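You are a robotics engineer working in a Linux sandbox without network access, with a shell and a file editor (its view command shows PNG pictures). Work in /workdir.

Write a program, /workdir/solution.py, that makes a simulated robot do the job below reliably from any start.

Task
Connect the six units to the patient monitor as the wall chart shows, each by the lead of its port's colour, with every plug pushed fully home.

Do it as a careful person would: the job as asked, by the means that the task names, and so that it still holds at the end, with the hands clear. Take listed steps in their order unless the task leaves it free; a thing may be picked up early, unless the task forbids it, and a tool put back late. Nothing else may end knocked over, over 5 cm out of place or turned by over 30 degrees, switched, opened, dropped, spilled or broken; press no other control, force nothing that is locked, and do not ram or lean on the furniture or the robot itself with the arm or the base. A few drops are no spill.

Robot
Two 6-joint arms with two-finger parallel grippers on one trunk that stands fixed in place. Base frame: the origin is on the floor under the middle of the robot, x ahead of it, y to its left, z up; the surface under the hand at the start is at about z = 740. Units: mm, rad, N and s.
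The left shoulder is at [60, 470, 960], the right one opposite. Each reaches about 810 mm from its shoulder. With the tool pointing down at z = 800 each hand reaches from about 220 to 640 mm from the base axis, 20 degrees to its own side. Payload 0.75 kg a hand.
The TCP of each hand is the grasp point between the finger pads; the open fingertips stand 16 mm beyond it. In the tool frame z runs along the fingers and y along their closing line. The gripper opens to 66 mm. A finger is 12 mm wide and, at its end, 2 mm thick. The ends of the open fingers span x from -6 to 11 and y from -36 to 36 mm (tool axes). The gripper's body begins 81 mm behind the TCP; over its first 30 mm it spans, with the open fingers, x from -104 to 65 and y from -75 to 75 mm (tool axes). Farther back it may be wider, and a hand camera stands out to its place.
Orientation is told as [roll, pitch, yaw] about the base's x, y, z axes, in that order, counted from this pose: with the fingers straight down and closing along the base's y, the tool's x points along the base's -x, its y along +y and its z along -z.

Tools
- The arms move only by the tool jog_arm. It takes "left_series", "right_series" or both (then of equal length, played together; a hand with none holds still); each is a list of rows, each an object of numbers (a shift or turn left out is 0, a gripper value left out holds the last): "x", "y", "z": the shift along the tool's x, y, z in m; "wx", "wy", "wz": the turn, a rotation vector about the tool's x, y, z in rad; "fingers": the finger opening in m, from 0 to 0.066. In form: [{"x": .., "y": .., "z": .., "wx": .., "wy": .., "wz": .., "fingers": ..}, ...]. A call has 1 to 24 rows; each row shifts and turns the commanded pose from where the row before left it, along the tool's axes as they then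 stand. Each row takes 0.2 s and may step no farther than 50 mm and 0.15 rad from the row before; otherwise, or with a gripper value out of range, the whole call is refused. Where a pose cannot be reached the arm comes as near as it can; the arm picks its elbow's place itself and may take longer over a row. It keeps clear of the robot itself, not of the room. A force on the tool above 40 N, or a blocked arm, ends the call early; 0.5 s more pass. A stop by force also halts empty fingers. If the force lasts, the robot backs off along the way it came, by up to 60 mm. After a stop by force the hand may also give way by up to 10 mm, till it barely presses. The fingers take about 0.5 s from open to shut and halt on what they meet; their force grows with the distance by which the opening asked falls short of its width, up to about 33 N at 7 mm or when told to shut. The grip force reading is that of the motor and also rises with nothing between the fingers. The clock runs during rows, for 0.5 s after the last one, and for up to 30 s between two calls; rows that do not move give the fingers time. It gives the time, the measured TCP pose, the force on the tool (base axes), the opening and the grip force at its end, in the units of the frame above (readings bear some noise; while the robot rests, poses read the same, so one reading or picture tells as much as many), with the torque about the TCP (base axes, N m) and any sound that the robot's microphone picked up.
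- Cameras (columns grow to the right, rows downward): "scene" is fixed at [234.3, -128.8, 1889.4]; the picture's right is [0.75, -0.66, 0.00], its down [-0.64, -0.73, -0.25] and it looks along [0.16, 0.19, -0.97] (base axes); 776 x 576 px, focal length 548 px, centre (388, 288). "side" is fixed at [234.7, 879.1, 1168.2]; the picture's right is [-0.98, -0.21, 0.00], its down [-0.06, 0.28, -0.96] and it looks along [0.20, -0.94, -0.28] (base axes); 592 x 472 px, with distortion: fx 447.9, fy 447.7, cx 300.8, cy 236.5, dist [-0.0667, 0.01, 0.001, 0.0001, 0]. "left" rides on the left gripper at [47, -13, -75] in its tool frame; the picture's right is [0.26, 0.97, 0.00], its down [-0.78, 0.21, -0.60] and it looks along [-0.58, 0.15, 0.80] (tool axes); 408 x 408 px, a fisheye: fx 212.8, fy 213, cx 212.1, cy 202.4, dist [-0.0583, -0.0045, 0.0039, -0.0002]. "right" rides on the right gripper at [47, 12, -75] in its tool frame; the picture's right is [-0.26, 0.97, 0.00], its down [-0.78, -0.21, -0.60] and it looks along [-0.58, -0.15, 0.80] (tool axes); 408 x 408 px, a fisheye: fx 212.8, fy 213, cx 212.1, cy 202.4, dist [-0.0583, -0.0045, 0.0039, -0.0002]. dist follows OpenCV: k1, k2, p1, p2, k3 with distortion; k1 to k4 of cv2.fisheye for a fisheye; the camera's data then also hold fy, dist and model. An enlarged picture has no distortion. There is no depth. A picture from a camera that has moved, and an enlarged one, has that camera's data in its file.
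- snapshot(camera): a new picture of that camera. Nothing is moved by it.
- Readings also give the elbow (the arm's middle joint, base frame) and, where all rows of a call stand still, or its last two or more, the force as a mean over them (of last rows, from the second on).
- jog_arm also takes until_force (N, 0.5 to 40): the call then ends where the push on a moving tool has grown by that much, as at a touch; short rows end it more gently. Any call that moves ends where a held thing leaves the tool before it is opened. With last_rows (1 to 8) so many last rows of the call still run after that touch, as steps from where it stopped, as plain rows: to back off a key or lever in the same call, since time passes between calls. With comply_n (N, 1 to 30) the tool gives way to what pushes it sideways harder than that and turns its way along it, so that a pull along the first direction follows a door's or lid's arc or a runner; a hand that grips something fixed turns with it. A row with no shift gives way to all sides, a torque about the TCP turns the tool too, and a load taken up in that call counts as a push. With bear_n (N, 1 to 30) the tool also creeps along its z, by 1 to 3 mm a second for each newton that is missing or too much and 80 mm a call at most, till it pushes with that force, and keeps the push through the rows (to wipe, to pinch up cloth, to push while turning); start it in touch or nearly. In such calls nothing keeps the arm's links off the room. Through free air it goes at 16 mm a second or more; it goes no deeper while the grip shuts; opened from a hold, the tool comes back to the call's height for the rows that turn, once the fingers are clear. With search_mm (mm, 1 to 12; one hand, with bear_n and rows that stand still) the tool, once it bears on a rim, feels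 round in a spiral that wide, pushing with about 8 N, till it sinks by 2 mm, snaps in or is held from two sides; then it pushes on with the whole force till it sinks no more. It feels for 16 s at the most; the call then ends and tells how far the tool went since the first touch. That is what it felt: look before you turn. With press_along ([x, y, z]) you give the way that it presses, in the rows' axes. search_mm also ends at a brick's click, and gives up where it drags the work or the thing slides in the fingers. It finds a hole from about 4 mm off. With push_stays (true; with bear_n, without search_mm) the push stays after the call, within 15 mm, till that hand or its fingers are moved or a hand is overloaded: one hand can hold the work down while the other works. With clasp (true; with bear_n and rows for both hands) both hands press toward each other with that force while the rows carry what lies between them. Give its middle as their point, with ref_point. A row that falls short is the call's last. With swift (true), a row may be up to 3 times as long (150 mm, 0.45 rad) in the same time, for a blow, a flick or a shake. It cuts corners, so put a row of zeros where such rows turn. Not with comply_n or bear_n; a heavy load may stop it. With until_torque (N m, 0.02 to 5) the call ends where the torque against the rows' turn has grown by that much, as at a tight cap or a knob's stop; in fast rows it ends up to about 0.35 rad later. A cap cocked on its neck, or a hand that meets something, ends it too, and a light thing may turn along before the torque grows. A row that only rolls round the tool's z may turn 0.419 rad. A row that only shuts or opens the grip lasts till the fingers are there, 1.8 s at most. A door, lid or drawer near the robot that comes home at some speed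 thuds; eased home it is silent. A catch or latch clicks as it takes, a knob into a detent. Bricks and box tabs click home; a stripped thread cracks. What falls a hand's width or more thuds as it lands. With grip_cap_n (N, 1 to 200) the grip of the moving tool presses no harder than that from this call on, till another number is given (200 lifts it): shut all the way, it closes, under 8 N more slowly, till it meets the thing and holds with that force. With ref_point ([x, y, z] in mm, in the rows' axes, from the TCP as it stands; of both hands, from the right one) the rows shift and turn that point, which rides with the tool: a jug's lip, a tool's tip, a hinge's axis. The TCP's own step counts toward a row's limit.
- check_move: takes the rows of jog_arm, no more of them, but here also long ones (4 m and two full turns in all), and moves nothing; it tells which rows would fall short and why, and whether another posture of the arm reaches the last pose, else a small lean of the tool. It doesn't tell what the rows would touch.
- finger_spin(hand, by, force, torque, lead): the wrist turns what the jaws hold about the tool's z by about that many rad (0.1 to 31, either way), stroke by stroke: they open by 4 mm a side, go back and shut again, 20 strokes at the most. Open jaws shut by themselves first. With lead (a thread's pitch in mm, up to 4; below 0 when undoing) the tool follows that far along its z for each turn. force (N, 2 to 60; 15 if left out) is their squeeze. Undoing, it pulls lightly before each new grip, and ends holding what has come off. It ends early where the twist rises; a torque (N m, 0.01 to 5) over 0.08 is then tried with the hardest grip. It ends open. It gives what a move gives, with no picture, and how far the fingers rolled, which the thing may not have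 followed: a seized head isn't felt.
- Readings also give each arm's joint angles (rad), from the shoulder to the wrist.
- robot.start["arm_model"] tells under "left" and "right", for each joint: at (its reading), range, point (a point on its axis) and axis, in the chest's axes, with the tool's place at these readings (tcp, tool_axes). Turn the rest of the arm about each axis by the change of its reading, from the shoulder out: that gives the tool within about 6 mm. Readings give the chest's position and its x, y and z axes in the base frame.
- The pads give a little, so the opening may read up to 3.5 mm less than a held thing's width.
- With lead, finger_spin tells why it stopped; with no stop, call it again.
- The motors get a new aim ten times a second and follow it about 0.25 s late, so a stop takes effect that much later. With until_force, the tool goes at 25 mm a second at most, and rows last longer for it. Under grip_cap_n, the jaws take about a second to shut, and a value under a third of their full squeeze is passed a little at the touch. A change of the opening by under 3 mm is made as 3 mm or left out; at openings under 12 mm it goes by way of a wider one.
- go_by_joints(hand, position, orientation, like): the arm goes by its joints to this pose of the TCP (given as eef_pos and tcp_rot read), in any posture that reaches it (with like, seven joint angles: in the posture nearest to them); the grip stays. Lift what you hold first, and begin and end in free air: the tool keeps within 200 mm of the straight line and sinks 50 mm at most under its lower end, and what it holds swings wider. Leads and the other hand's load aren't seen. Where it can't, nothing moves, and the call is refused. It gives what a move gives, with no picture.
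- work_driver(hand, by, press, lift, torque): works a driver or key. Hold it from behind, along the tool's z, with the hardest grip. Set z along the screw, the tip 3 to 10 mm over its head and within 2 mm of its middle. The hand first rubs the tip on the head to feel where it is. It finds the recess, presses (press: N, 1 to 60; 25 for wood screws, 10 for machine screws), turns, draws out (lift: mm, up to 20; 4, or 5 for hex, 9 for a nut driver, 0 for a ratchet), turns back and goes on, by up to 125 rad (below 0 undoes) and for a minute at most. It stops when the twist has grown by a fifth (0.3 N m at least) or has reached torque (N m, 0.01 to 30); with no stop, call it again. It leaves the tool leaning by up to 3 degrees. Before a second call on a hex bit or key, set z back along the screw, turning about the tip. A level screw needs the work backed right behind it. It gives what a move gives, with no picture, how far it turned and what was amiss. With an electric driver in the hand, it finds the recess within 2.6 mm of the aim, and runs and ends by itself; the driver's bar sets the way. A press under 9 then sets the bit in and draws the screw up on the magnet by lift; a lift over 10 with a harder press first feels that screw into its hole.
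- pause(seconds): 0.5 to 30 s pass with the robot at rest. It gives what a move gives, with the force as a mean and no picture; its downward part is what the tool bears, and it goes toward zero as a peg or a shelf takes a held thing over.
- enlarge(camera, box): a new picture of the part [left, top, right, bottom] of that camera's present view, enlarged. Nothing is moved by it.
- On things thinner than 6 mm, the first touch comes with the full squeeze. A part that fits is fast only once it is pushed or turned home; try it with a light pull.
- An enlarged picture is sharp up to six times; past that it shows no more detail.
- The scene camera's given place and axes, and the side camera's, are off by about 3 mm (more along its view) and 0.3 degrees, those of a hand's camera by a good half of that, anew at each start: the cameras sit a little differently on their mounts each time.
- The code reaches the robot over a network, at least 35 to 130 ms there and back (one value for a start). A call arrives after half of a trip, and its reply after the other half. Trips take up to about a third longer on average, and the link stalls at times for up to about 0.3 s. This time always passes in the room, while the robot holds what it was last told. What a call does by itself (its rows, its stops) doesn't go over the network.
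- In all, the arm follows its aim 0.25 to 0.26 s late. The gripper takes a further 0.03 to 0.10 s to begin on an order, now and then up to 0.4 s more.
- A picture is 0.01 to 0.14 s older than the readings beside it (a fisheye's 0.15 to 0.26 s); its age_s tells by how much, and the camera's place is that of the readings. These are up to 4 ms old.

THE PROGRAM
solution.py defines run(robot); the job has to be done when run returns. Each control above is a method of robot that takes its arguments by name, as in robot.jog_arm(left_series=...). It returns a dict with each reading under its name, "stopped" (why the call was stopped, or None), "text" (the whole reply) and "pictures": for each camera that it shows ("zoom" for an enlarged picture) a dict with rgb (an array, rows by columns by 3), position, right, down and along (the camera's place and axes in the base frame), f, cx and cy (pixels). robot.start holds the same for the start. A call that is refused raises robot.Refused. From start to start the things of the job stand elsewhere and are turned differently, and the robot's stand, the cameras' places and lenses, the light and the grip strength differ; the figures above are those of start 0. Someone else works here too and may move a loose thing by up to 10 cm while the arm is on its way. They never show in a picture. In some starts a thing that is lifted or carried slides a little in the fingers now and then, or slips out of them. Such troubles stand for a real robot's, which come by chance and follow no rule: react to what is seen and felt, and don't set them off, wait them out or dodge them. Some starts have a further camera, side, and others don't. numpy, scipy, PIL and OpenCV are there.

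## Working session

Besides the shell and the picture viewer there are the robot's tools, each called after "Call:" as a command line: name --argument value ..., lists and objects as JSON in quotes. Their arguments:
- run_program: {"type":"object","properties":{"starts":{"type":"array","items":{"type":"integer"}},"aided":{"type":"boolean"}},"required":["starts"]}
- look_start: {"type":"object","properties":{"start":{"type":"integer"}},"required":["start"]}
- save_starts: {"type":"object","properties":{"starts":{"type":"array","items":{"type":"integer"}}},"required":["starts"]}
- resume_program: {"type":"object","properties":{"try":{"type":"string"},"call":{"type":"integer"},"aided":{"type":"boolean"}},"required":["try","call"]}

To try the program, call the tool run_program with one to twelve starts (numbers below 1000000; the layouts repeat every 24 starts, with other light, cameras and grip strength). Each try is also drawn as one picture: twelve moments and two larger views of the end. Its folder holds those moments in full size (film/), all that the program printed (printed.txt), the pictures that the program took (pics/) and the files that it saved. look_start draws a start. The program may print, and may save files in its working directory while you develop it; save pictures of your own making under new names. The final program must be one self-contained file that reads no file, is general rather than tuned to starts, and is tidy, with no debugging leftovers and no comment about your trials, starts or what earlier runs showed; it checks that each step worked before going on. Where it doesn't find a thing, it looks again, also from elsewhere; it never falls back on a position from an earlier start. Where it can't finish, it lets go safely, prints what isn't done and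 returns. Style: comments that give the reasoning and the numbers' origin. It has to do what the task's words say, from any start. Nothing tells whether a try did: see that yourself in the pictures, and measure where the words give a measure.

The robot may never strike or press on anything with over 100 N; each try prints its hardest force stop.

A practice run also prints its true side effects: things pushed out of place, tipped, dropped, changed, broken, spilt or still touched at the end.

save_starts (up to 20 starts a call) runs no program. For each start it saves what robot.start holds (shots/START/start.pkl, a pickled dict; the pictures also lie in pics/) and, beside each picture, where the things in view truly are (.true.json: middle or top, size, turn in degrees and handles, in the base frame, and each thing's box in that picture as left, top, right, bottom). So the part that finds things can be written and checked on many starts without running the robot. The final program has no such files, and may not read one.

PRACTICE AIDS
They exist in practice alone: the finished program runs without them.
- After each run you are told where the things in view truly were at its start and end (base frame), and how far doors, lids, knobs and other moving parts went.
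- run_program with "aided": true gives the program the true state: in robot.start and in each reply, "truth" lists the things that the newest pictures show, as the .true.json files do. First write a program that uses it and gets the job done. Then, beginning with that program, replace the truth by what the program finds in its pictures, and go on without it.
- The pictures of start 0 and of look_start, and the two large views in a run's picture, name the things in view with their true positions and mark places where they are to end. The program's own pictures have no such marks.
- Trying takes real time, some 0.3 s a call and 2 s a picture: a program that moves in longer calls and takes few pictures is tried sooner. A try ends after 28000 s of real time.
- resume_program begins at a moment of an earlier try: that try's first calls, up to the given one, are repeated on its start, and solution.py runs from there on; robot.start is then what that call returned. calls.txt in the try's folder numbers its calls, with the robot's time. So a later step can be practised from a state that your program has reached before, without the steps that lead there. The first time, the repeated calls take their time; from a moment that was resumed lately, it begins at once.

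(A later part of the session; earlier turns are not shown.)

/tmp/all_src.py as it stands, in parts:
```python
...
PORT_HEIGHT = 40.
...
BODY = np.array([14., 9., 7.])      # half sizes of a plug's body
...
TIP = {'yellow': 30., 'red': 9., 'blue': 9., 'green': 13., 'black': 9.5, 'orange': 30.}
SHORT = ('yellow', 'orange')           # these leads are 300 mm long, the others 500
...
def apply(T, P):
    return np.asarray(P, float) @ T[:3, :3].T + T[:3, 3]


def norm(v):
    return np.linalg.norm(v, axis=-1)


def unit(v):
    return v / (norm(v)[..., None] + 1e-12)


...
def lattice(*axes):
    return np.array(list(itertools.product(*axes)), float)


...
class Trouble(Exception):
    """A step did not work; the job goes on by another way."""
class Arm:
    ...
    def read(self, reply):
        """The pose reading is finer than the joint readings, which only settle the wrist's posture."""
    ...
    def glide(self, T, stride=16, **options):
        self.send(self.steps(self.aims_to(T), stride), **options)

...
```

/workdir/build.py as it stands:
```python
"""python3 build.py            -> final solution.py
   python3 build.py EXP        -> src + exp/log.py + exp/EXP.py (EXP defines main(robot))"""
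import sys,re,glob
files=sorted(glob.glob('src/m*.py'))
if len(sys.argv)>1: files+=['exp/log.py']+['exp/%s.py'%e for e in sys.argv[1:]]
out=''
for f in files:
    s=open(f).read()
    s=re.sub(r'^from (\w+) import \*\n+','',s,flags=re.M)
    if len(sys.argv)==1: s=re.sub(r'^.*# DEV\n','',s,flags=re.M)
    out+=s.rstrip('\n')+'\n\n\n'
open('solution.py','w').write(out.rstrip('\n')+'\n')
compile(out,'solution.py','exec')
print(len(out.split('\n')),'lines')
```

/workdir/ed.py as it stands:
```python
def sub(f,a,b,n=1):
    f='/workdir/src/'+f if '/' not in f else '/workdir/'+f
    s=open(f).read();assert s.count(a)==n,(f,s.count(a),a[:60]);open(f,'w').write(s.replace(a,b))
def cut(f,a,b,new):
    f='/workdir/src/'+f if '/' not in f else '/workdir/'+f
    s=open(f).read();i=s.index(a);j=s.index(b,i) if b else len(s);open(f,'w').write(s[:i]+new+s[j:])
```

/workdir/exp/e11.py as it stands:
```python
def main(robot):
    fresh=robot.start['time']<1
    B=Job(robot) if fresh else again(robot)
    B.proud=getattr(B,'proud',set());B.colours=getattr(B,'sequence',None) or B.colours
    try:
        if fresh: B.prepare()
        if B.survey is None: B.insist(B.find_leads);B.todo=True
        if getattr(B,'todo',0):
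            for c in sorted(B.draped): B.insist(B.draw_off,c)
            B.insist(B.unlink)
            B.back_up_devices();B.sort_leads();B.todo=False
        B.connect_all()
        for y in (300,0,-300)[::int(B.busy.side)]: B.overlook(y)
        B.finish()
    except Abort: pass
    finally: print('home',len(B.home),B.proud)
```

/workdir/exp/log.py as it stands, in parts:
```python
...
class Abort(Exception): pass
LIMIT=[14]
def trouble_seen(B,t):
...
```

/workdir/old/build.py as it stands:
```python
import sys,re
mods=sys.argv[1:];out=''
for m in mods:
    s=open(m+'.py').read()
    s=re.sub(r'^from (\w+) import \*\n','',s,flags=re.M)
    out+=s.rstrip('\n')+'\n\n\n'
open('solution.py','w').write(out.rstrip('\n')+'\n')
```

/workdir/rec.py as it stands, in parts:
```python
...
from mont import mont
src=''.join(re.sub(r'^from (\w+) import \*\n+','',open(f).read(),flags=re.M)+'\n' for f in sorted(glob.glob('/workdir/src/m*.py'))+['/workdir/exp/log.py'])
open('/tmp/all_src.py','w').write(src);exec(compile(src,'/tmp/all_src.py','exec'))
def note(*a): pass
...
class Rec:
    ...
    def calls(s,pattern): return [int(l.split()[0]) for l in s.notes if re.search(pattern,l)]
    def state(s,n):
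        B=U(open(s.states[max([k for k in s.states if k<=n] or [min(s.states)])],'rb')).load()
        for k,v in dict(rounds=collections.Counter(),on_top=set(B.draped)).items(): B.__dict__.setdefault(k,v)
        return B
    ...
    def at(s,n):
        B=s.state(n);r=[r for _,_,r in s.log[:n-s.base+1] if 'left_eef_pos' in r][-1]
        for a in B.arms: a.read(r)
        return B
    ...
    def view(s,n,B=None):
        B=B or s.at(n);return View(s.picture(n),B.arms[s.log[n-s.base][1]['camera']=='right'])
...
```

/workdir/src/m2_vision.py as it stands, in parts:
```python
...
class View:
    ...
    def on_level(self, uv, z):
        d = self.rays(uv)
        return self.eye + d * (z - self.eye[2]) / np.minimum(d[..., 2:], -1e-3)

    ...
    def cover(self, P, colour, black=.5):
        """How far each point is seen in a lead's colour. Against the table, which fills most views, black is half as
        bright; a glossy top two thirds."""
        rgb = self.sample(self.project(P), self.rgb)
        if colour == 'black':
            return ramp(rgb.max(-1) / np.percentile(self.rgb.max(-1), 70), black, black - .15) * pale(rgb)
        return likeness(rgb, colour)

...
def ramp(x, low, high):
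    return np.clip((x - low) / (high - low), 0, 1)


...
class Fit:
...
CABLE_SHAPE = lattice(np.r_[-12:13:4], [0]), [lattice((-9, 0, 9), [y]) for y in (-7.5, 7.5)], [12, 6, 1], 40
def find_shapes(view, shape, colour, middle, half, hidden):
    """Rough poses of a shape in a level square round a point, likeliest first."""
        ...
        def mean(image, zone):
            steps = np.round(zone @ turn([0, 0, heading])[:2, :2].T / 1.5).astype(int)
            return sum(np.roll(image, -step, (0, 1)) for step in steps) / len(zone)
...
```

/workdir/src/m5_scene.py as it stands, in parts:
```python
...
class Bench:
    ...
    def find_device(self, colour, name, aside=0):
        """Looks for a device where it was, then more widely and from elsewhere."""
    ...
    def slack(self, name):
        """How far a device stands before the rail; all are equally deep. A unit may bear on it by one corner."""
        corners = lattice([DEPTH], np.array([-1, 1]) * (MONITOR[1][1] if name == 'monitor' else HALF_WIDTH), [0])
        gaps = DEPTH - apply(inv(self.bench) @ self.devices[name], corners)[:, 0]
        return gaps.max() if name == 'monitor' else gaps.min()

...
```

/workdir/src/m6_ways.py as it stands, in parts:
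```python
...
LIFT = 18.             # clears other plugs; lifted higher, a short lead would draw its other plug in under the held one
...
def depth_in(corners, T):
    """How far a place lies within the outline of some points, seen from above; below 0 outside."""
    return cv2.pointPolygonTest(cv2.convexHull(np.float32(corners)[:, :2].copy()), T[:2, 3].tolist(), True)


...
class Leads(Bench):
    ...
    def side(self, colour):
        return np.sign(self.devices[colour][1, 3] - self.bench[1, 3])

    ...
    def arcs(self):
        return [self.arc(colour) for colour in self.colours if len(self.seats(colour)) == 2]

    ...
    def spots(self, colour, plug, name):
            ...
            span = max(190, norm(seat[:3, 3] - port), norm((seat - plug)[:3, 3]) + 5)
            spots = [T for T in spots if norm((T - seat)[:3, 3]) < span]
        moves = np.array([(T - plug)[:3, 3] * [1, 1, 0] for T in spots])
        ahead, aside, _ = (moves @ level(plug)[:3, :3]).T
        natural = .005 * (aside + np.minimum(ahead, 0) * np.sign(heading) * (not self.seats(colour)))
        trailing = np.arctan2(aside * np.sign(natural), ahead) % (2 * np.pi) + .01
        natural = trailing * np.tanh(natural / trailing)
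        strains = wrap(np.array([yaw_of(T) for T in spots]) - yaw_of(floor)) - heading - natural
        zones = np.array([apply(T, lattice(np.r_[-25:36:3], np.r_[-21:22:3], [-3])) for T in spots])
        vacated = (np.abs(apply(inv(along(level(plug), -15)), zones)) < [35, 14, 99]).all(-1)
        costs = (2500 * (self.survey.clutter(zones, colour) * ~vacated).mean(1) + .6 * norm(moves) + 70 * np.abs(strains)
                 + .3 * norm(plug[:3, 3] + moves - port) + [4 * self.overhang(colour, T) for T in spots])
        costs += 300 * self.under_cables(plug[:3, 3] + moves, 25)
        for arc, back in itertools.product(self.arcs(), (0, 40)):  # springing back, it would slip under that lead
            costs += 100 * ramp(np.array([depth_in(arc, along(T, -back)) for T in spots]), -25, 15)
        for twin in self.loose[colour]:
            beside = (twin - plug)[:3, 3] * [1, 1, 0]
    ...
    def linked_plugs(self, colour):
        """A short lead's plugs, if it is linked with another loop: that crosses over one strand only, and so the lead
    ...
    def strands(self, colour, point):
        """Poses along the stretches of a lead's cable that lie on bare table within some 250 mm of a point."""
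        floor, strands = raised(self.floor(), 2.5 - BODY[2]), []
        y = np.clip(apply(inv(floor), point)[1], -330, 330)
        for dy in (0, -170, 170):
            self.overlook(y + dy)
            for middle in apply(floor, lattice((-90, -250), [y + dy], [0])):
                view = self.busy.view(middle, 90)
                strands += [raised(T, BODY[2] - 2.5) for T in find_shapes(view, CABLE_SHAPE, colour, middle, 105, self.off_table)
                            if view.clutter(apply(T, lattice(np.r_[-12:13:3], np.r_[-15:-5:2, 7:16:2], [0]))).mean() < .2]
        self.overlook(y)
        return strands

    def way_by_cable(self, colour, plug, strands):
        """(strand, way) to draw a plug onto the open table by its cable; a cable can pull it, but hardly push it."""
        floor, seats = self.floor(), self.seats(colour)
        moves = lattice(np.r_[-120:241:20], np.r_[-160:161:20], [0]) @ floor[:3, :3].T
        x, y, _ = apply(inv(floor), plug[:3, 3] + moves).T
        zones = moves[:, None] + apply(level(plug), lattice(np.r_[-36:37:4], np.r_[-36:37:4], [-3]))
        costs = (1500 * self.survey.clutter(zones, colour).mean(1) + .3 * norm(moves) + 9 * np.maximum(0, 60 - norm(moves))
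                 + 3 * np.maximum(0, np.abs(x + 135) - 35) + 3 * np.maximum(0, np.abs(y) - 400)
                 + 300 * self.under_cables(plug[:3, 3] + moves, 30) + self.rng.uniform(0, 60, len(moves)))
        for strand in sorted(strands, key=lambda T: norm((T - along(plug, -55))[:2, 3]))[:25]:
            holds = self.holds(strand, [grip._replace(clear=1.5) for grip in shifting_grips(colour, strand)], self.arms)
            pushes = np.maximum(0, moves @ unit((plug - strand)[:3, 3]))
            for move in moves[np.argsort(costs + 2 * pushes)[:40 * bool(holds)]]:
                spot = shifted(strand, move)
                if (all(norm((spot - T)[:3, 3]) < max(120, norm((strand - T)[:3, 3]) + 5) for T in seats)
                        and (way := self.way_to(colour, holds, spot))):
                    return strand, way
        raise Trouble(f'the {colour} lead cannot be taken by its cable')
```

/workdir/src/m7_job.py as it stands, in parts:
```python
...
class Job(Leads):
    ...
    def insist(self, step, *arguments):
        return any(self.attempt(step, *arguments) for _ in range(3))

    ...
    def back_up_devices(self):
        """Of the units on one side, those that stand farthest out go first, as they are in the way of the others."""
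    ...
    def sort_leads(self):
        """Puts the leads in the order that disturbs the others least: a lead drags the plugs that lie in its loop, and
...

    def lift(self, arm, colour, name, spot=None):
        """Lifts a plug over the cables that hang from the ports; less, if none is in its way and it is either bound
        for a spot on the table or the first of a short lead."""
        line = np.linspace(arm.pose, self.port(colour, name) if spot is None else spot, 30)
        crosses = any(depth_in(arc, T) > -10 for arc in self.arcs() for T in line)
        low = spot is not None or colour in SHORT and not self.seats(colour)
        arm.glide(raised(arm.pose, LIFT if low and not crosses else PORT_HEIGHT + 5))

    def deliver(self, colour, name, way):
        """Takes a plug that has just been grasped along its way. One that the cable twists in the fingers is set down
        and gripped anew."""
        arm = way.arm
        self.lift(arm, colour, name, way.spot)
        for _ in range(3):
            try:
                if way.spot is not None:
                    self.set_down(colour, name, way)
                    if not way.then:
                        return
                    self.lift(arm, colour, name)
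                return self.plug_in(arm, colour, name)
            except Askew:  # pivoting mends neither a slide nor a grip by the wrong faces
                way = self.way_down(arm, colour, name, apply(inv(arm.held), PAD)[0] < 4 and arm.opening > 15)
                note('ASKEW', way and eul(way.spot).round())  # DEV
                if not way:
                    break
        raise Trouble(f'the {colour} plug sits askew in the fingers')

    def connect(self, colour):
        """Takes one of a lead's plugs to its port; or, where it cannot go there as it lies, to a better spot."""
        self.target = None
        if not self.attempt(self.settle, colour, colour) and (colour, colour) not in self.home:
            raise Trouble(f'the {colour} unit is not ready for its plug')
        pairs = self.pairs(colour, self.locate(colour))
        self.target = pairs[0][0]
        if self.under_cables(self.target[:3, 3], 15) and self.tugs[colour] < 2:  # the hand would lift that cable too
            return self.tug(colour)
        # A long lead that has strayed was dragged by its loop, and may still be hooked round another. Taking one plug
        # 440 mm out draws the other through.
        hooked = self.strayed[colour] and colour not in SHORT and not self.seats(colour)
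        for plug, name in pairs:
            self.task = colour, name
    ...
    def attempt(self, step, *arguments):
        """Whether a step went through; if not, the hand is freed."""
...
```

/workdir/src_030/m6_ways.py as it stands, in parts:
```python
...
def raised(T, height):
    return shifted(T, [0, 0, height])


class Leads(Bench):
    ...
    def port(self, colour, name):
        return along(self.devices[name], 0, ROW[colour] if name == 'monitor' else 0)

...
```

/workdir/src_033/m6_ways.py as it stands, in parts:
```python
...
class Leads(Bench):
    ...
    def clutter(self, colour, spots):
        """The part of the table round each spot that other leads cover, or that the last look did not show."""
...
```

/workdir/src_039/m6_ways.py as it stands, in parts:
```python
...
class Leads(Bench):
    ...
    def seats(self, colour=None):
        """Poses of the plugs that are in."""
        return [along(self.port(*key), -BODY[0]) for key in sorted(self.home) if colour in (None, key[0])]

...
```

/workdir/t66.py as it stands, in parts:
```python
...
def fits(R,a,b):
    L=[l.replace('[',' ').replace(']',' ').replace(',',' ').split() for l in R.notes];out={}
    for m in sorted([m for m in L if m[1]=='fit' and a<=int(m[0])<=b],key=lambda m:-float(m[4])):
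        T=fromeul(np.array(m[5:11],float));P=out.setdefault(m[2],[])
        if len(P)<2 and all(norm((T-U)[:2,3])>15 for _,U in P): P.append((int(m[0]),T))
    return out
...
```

```bash
cd /workdir && export OMP_NUM_THREADS=1 && python3 - <<'E'
from ed import *
sub('exp/e11.py','B.back_up_devices();B.sort_leads()','B.back_up_devices();B.on_top and B.insist(B.find_leads);note("covering",B.covering);B.sort_leads()')
sub('./rec.py','on_top=set(B.draped))','on_top=set(B.draped),covering=set())')
sub('exp/log.py','LIMIT=[14]','LIMIT=[18]')
cut('m7_job.py','    def lift(self, arm','    def deliver(','''    def lift(self, arm, colour, name, spot=None):
        """Lifts a plug over the cables that hang from the ports; less, if none is in its way and it is either bound
        for a spot on the table or the first of a short lead. A second jack goes higher, lest it spear a loop."""
        line = np.linspace(arm.pose, self.port(colour, name) if spot is None else spot, 30)
        crosses = any(depth_in(arc, T) > -10 for arc in self.arcs() for T in line)
        if spot is not None or colour in SHORT and not self.seats(colour):
            height = PORT_HEIGHT + 5 if crosses else LIFT
        else:
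            height = PORT_HEIGHT + (35 if colour in SHORT else 5)
        arm.glide(raised(arm.pose, height))

''')
sub('m7_job.py','''        if not self.attempt(self.settle, colour, colour) and (colour, colour) not in self.home:
            raise Trouble(f'the {colour} unit is not ready for its plug')
''','''        self.make_ready(colour)
''')
sub('m7_job.py','''    def connect(self, colour):''','''    def make_ready(self, colour):
        """Finds a lead's unit and backs it up; first any on its side that has been drawn out, as that may bar it."""
        for other in self.colours:
            if other != colour and self.side(other) == self.side(colour) and self.slack(other) > 25:
                self.attempt(self.settle, other, other)
        if not self.attempt(self.settle, colour, colour) and (colour, colour) not in self.home:
            self.find_device(colour, colour)  # so long as it is seen, the plug itself can push it back

    def connect(self, colour):''')
sub('m6_ways.py','''        floor, strands = raised(self.floor(), 2.5 - BODY[2]), []
''','''        def bare(view, T):
            zone = apply(T, lattice(np.r_[-12:13:3], np.r_[-15:16:2], [0]))
            return (view.clutter(apply(T, lattice(np.r_[-12:13:3], np.r_[-15:-5:2, 7:16:2], [0]))).mean() < .2
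                    and all(view.cover(zone, other, .4).mean() < .08 for other, _ in self.home if other != colour))

        floor, strands = raised(self.floor(), 2.5 - BODY[2]), []
''')
sub('m6_ways.py','''                strands += [raised(T, BODY[2] - 2.5) for T in find_shapes(view, CABLE_SHAPE, colour, middle, 105, self.off_table)
                            if view.clutter(apply(T, lattice(np.r_[-12:13:3], np.r_[-15:-5:2, 7:16:2], [0]))).mean() < .2]
''','''                found = find_shapes(view, CABLE_SHAPE, colour, middle, 105, self.off_table)
                strands += [raised(T, BODY[2] - 2.5) for T in found if bare(view, T)]
''')
sub('m6_ways.py','''zones = np.array([apply(T, lattice(np.r_[-25:36:3], np.r_[-21:22:3], [-3])) for T in spots])''','''zones = np.array([apply(T, lattice(np.r_[-25:27 + TIP[colour]:3], np.r_[-21:22:3], [-3])) for T in spots])''')
sub('m6_ways.py','''            pushes = np.maximum(0, moves @ unit((plug - strand)[:3, 3]))
''','''            towards = (plug - strand)[:3, 3]
            pushes = np.maximum(0, moves @ unit(towards)) + .5 * ramp(norm(towards), 70, 130) * norm(np.cross(moves, unit(towards)))
''')
sub('m6_ways.py','''by its cable; a cable can pull it, but hardly push it."""''','''by its cable. A cable can pull it, but hardly push it,
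        and only a short stretch is stiff enough to take it aside."""''')
E
cat > t67.py <<'E'
"""offline: strands with the new test, on recorded tugs"""
from rec import *
for d in sorted(glob.glob('runs/04[236]_*')):
    if 'TUG' not in open(d+'/notes.txt').read(): continue
    R=Rec(d[5:])
    for l in [l for l in R.notes if ' TUG ' in l]:
        n,c=int(l.split()[0]),l.split()[2];B=R.at(n);nums=[float(x) for x in re.findall(r'-?\d+\.?\d*',l.split(']')[1])]
        ss=[i for i,(m,k,_) in enumerate(R.log[:n+1]) if m=='snapshot'][-4:];old=new=0;chosen=None
        for i in range(ss[0],n+1):
            if R.log[i][0]!='enlarge': continue
            v=R.view(i);mid=v.on_level(v.size/2,B.table+2.5)
            for T in find_shapes(v,CABLE_SHAPE,c,mid,105,B.off_table):
                if v.clutter(apply(T,lattice(np.r_[-12:13:3],np.r_[-15:-5:2,7:16:2],[0]))).mean()<.2:
                    zone=apply(T,lattice(np.r_[-12:13:3],np.r_[-15:16:2],[0]));m=max([(v.cover(zone,o,.4).mean(),o) for o,_ in B.home if o!=c] or [(0,'')])
                    old+=1;new+=m[0]<.08
                    if norm(T[:2,3]-nums[:2])<4: chosen='%.2f %s'%m
        print(d[5:],n,c,old,new,chosen,flush=True)
E
timeout 560 python3 t67.py
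```

```text
042_start108 377 yellow 23 23 None
042_start110 894 blue 23 20 0.08 red
042_start110 949 blue 34 22 0.06 red
042_start110 1000 blue 23 18 0.00 yellow
042_start110 1056 blue 23 21 0.00 yellow
042_start115 649 green 28 18 0.11 orange
042_start115 734 green 15 11 0.05 black
042_start118 514 black 48 40 0.00 yellow
042_start118 558 black 47 47 None
042_start118 601 black 51 51 0.06 green
042_start118 647 black 58 58 0.00 yellow
042_start118 691 black 49 46 0.00 yellow
043_start122 912 black 20 5 None
043_start122 1039 black 30 26 None
043_start122 1097 black 59 40 0.00 yellow
043_start122 1145 black 43 35 0.00 yellow
043_start126 603 green 41 36 0.00 yellow
043_start126 647 green 33 24 0.00 yellow
043_start129 477 blue 33 29 0.10 yellow
043_start129 763 red 26 18 None
043_start133 554 green 16 13 0.00 yellow
043_start133 768 green 32 28 0.00 yellow
043_start133 847 green 31 31 0.00 yellow
043_start134 836 green 30 26 0.00 black
043_start137 422 yellow 33 33 0.00 orange
043_start137 635 blue 41 41 0.00 yellow
043_start139 424 yellow 24 24 0.00 orange
043_start139 478 yellow 32 32 0.00 orange
043_start139 537 yellow 29 29 0.00 orange
043_start142 897 red 57 42 None
043_start142 1004 red 30 20 None
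043_start142 1160 red 51 33 0.13 orange
043_start142 1244 red 35 26 0.09 blue
043_start142 1331 red 17 12 0.01 blue
043_start143 236 orange 33 33 None
043_start143 285 orange 11 11 0.00 
043_start143 751 green 24 21 None
043_start143 830 green 29 25 0.00 yellow
043_start143 903 green 24 22 None
046_start146 819 green 28 16 None
046_start146 882 green 30 17 None
046_start150 503 green 29 29 0.00 yellow
046_start150 968 green 34 34 0.00 yellow
046_start153 573 blue 26 18 0.02 yellow
046_start153 666 blue 27 24 0.00 yellow
046_start153 1442 blue 22 22 0.00 yellow
046_start157 904 green 31 31 0.00 yellow
046_start159 443 orange 31 31 None
046_start159 484 orange 36 36 0.00 yellow
046_start159 936 blue 33 24 None
046_start159 995 blue 25 18 0.15 red
046_start159 1059 blue 11 11 None
046_start159 1105 blue 32 32 None
046_start159 1151 blue 32 31 0.00 yellow
046_start161 608 blue 38 34 None
046_start167 408 yellow 24 24 None
046_start167 822 red 38 29 0.17 yellow
046_start167 839 red 46 33 0.15 yellow
046_start167 973 red 41 22 0.08 blue
046_start167 1090 red 58 34 0.00 orange
046_start167 1174 red 48 35 0.00 orange
046_start170 732 green 23 15 None
046_start170 779 green 31 24 0.00 yellow
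046_start190 614 black 33 27 None
046_start190 682 black 32 21 None
```

```bash
cd /workdir && export OMP_NUM_THREADS=1 && cat > t68.py <<'E'
from t43 import *
for d in sorted(glob.glob('runs/046_*')):
    R=Rec(d[5:]);out=[]
    for l in [l for l in R.notes if ' pieces ' in l][:2]:
        n,c=int(l.split()[0]),l.split()[2];s=max(i for i,(m,k,r) in enumerate(R.log[:n+1]) if m=='snapshot')
        from t66 import fits
        B=R.at(n);P=[T for _,T in fits(R,s-8,n).get(c,[])];v=R.view(n,B)
        class A: view=staticmethod(lambda *a:v)
        B.locate=lambda c:P;B.face=lambda *a:A
        out.append((l.split(None,2)[2],len(P),len(B.linked_plugs(c))))
    print(int(d.split('start')[1])%24,d[5:],out)
E
python3 t68.py; python3 - <<'E'
from t66 import *
for run in ('046_start167','043_start143','046_start159','046_start157','046_start161','046_start150'):
    R=Rec(run);n=R.calls('ORDER')[0];B=R.at(n+3);B.covering=set();B.sort_leads();a=B.colours
    up='red' if run[-3:] in('167','143','159') else 'green';B.covering={(up,{'red':'blue','green':'black'}[up])};B.sort_leads();print(run,a,B.colours)
E
```

```text
2 046_start146 [('yellow [2535, 1928, 0, 0]', 2, 2), ('orange [4554, 81, 0, 0]', 2, 0)]
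3 046_start147 [('yellow [5800, 0, 0]', 2, 0), ('orange [3116, 2352, 502, 0]', 2, 0)]
6 046_start150 [('yellow [4620, 0]', 2, 0), ('orange [3297, 1888, 0]', 2, 2)]
9 046_start153 [('yellow [4320, 0]', 2, 0), ('orange [3145, 2983, 0, 0]', 2, 2)]
13 046_start157 [('yellow [5746, 0, 0]', 2, 0), ('orange [5969, 1407, 47, 29]', 2, 0)]
14 046_start158 [('yellow [3678, 2193, 0, 0]', 2, 2), ('orange [6342, 0]', 2, 0)]
15 046_start159 [('yellow [4582, 0, 0]', 2, 0), ('orange [4424, 0, 0]', 2, 0)]
17 046_start161 [('yellow [5409, 0, 0, 0]', 2, 0), ('orange [2640, 2523, 72, 15]', 2, 0)]
22 046_start166 [('yellow [4927, 0]', 2, 0), ('orange [3301, 2822, 0, 0]', 2, 2)]
23 046_start167 [('yellow [5866, 0, 0, 0]', 2, 0), ('orange [6038, 0, 0, 0]', 2, 0)]
2 046_start170 [('yellow [2555, 1971, 0, 0]', 2, 2), ('orange [4491, 95, 0, 0]', 2, 0)]
22 046_start190 [('yellow [4532, 0, 0]', 2, 0), ('orange [3168, 2710, 0]', 2, 2)]
046_start167 ('orange', 'yellow', 'black', 'green', 'blue', 'red') ('orange', 'yellow', 'black', 'green', 'red', 'blue')
043_start143 ('orange', 'yellow', 'black', 'green', 'blue', 'red') ('orange', 'yellow', 'black', 'green', 'red', 'blue')
046_start159 ('yellow', 'orange', 'green', 'black', 'blue', 'red') ('yellow', 'orange', 'green', 'black', 'red', 'blue')
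046_start157 ('orange', 'yellow', 'black', 'green', 'blue', 'red') ('orange', 'yellow', 'green', 'black', 'blue', 'red')
046_start161 ('orange', 'yellow', 'blue', 'red', 'black', 'green') ('orange', 'yellow', 'blue', 'red', 'green', 'black')
046_start150 ('orange', 'yellow', 'black', 'green', 'blue', 'red') ('orange', 'yellow', 'green', 'black', 'blue', 'red')
```

```bash
cd /workdir && cp -r src src_047 && python3 build.py common e11 && du -sh runs && df -h /workdir | tail -1
```

```text
2568 lines
14G	runs
/dev/vda        252G   16G   66G  20% /
```

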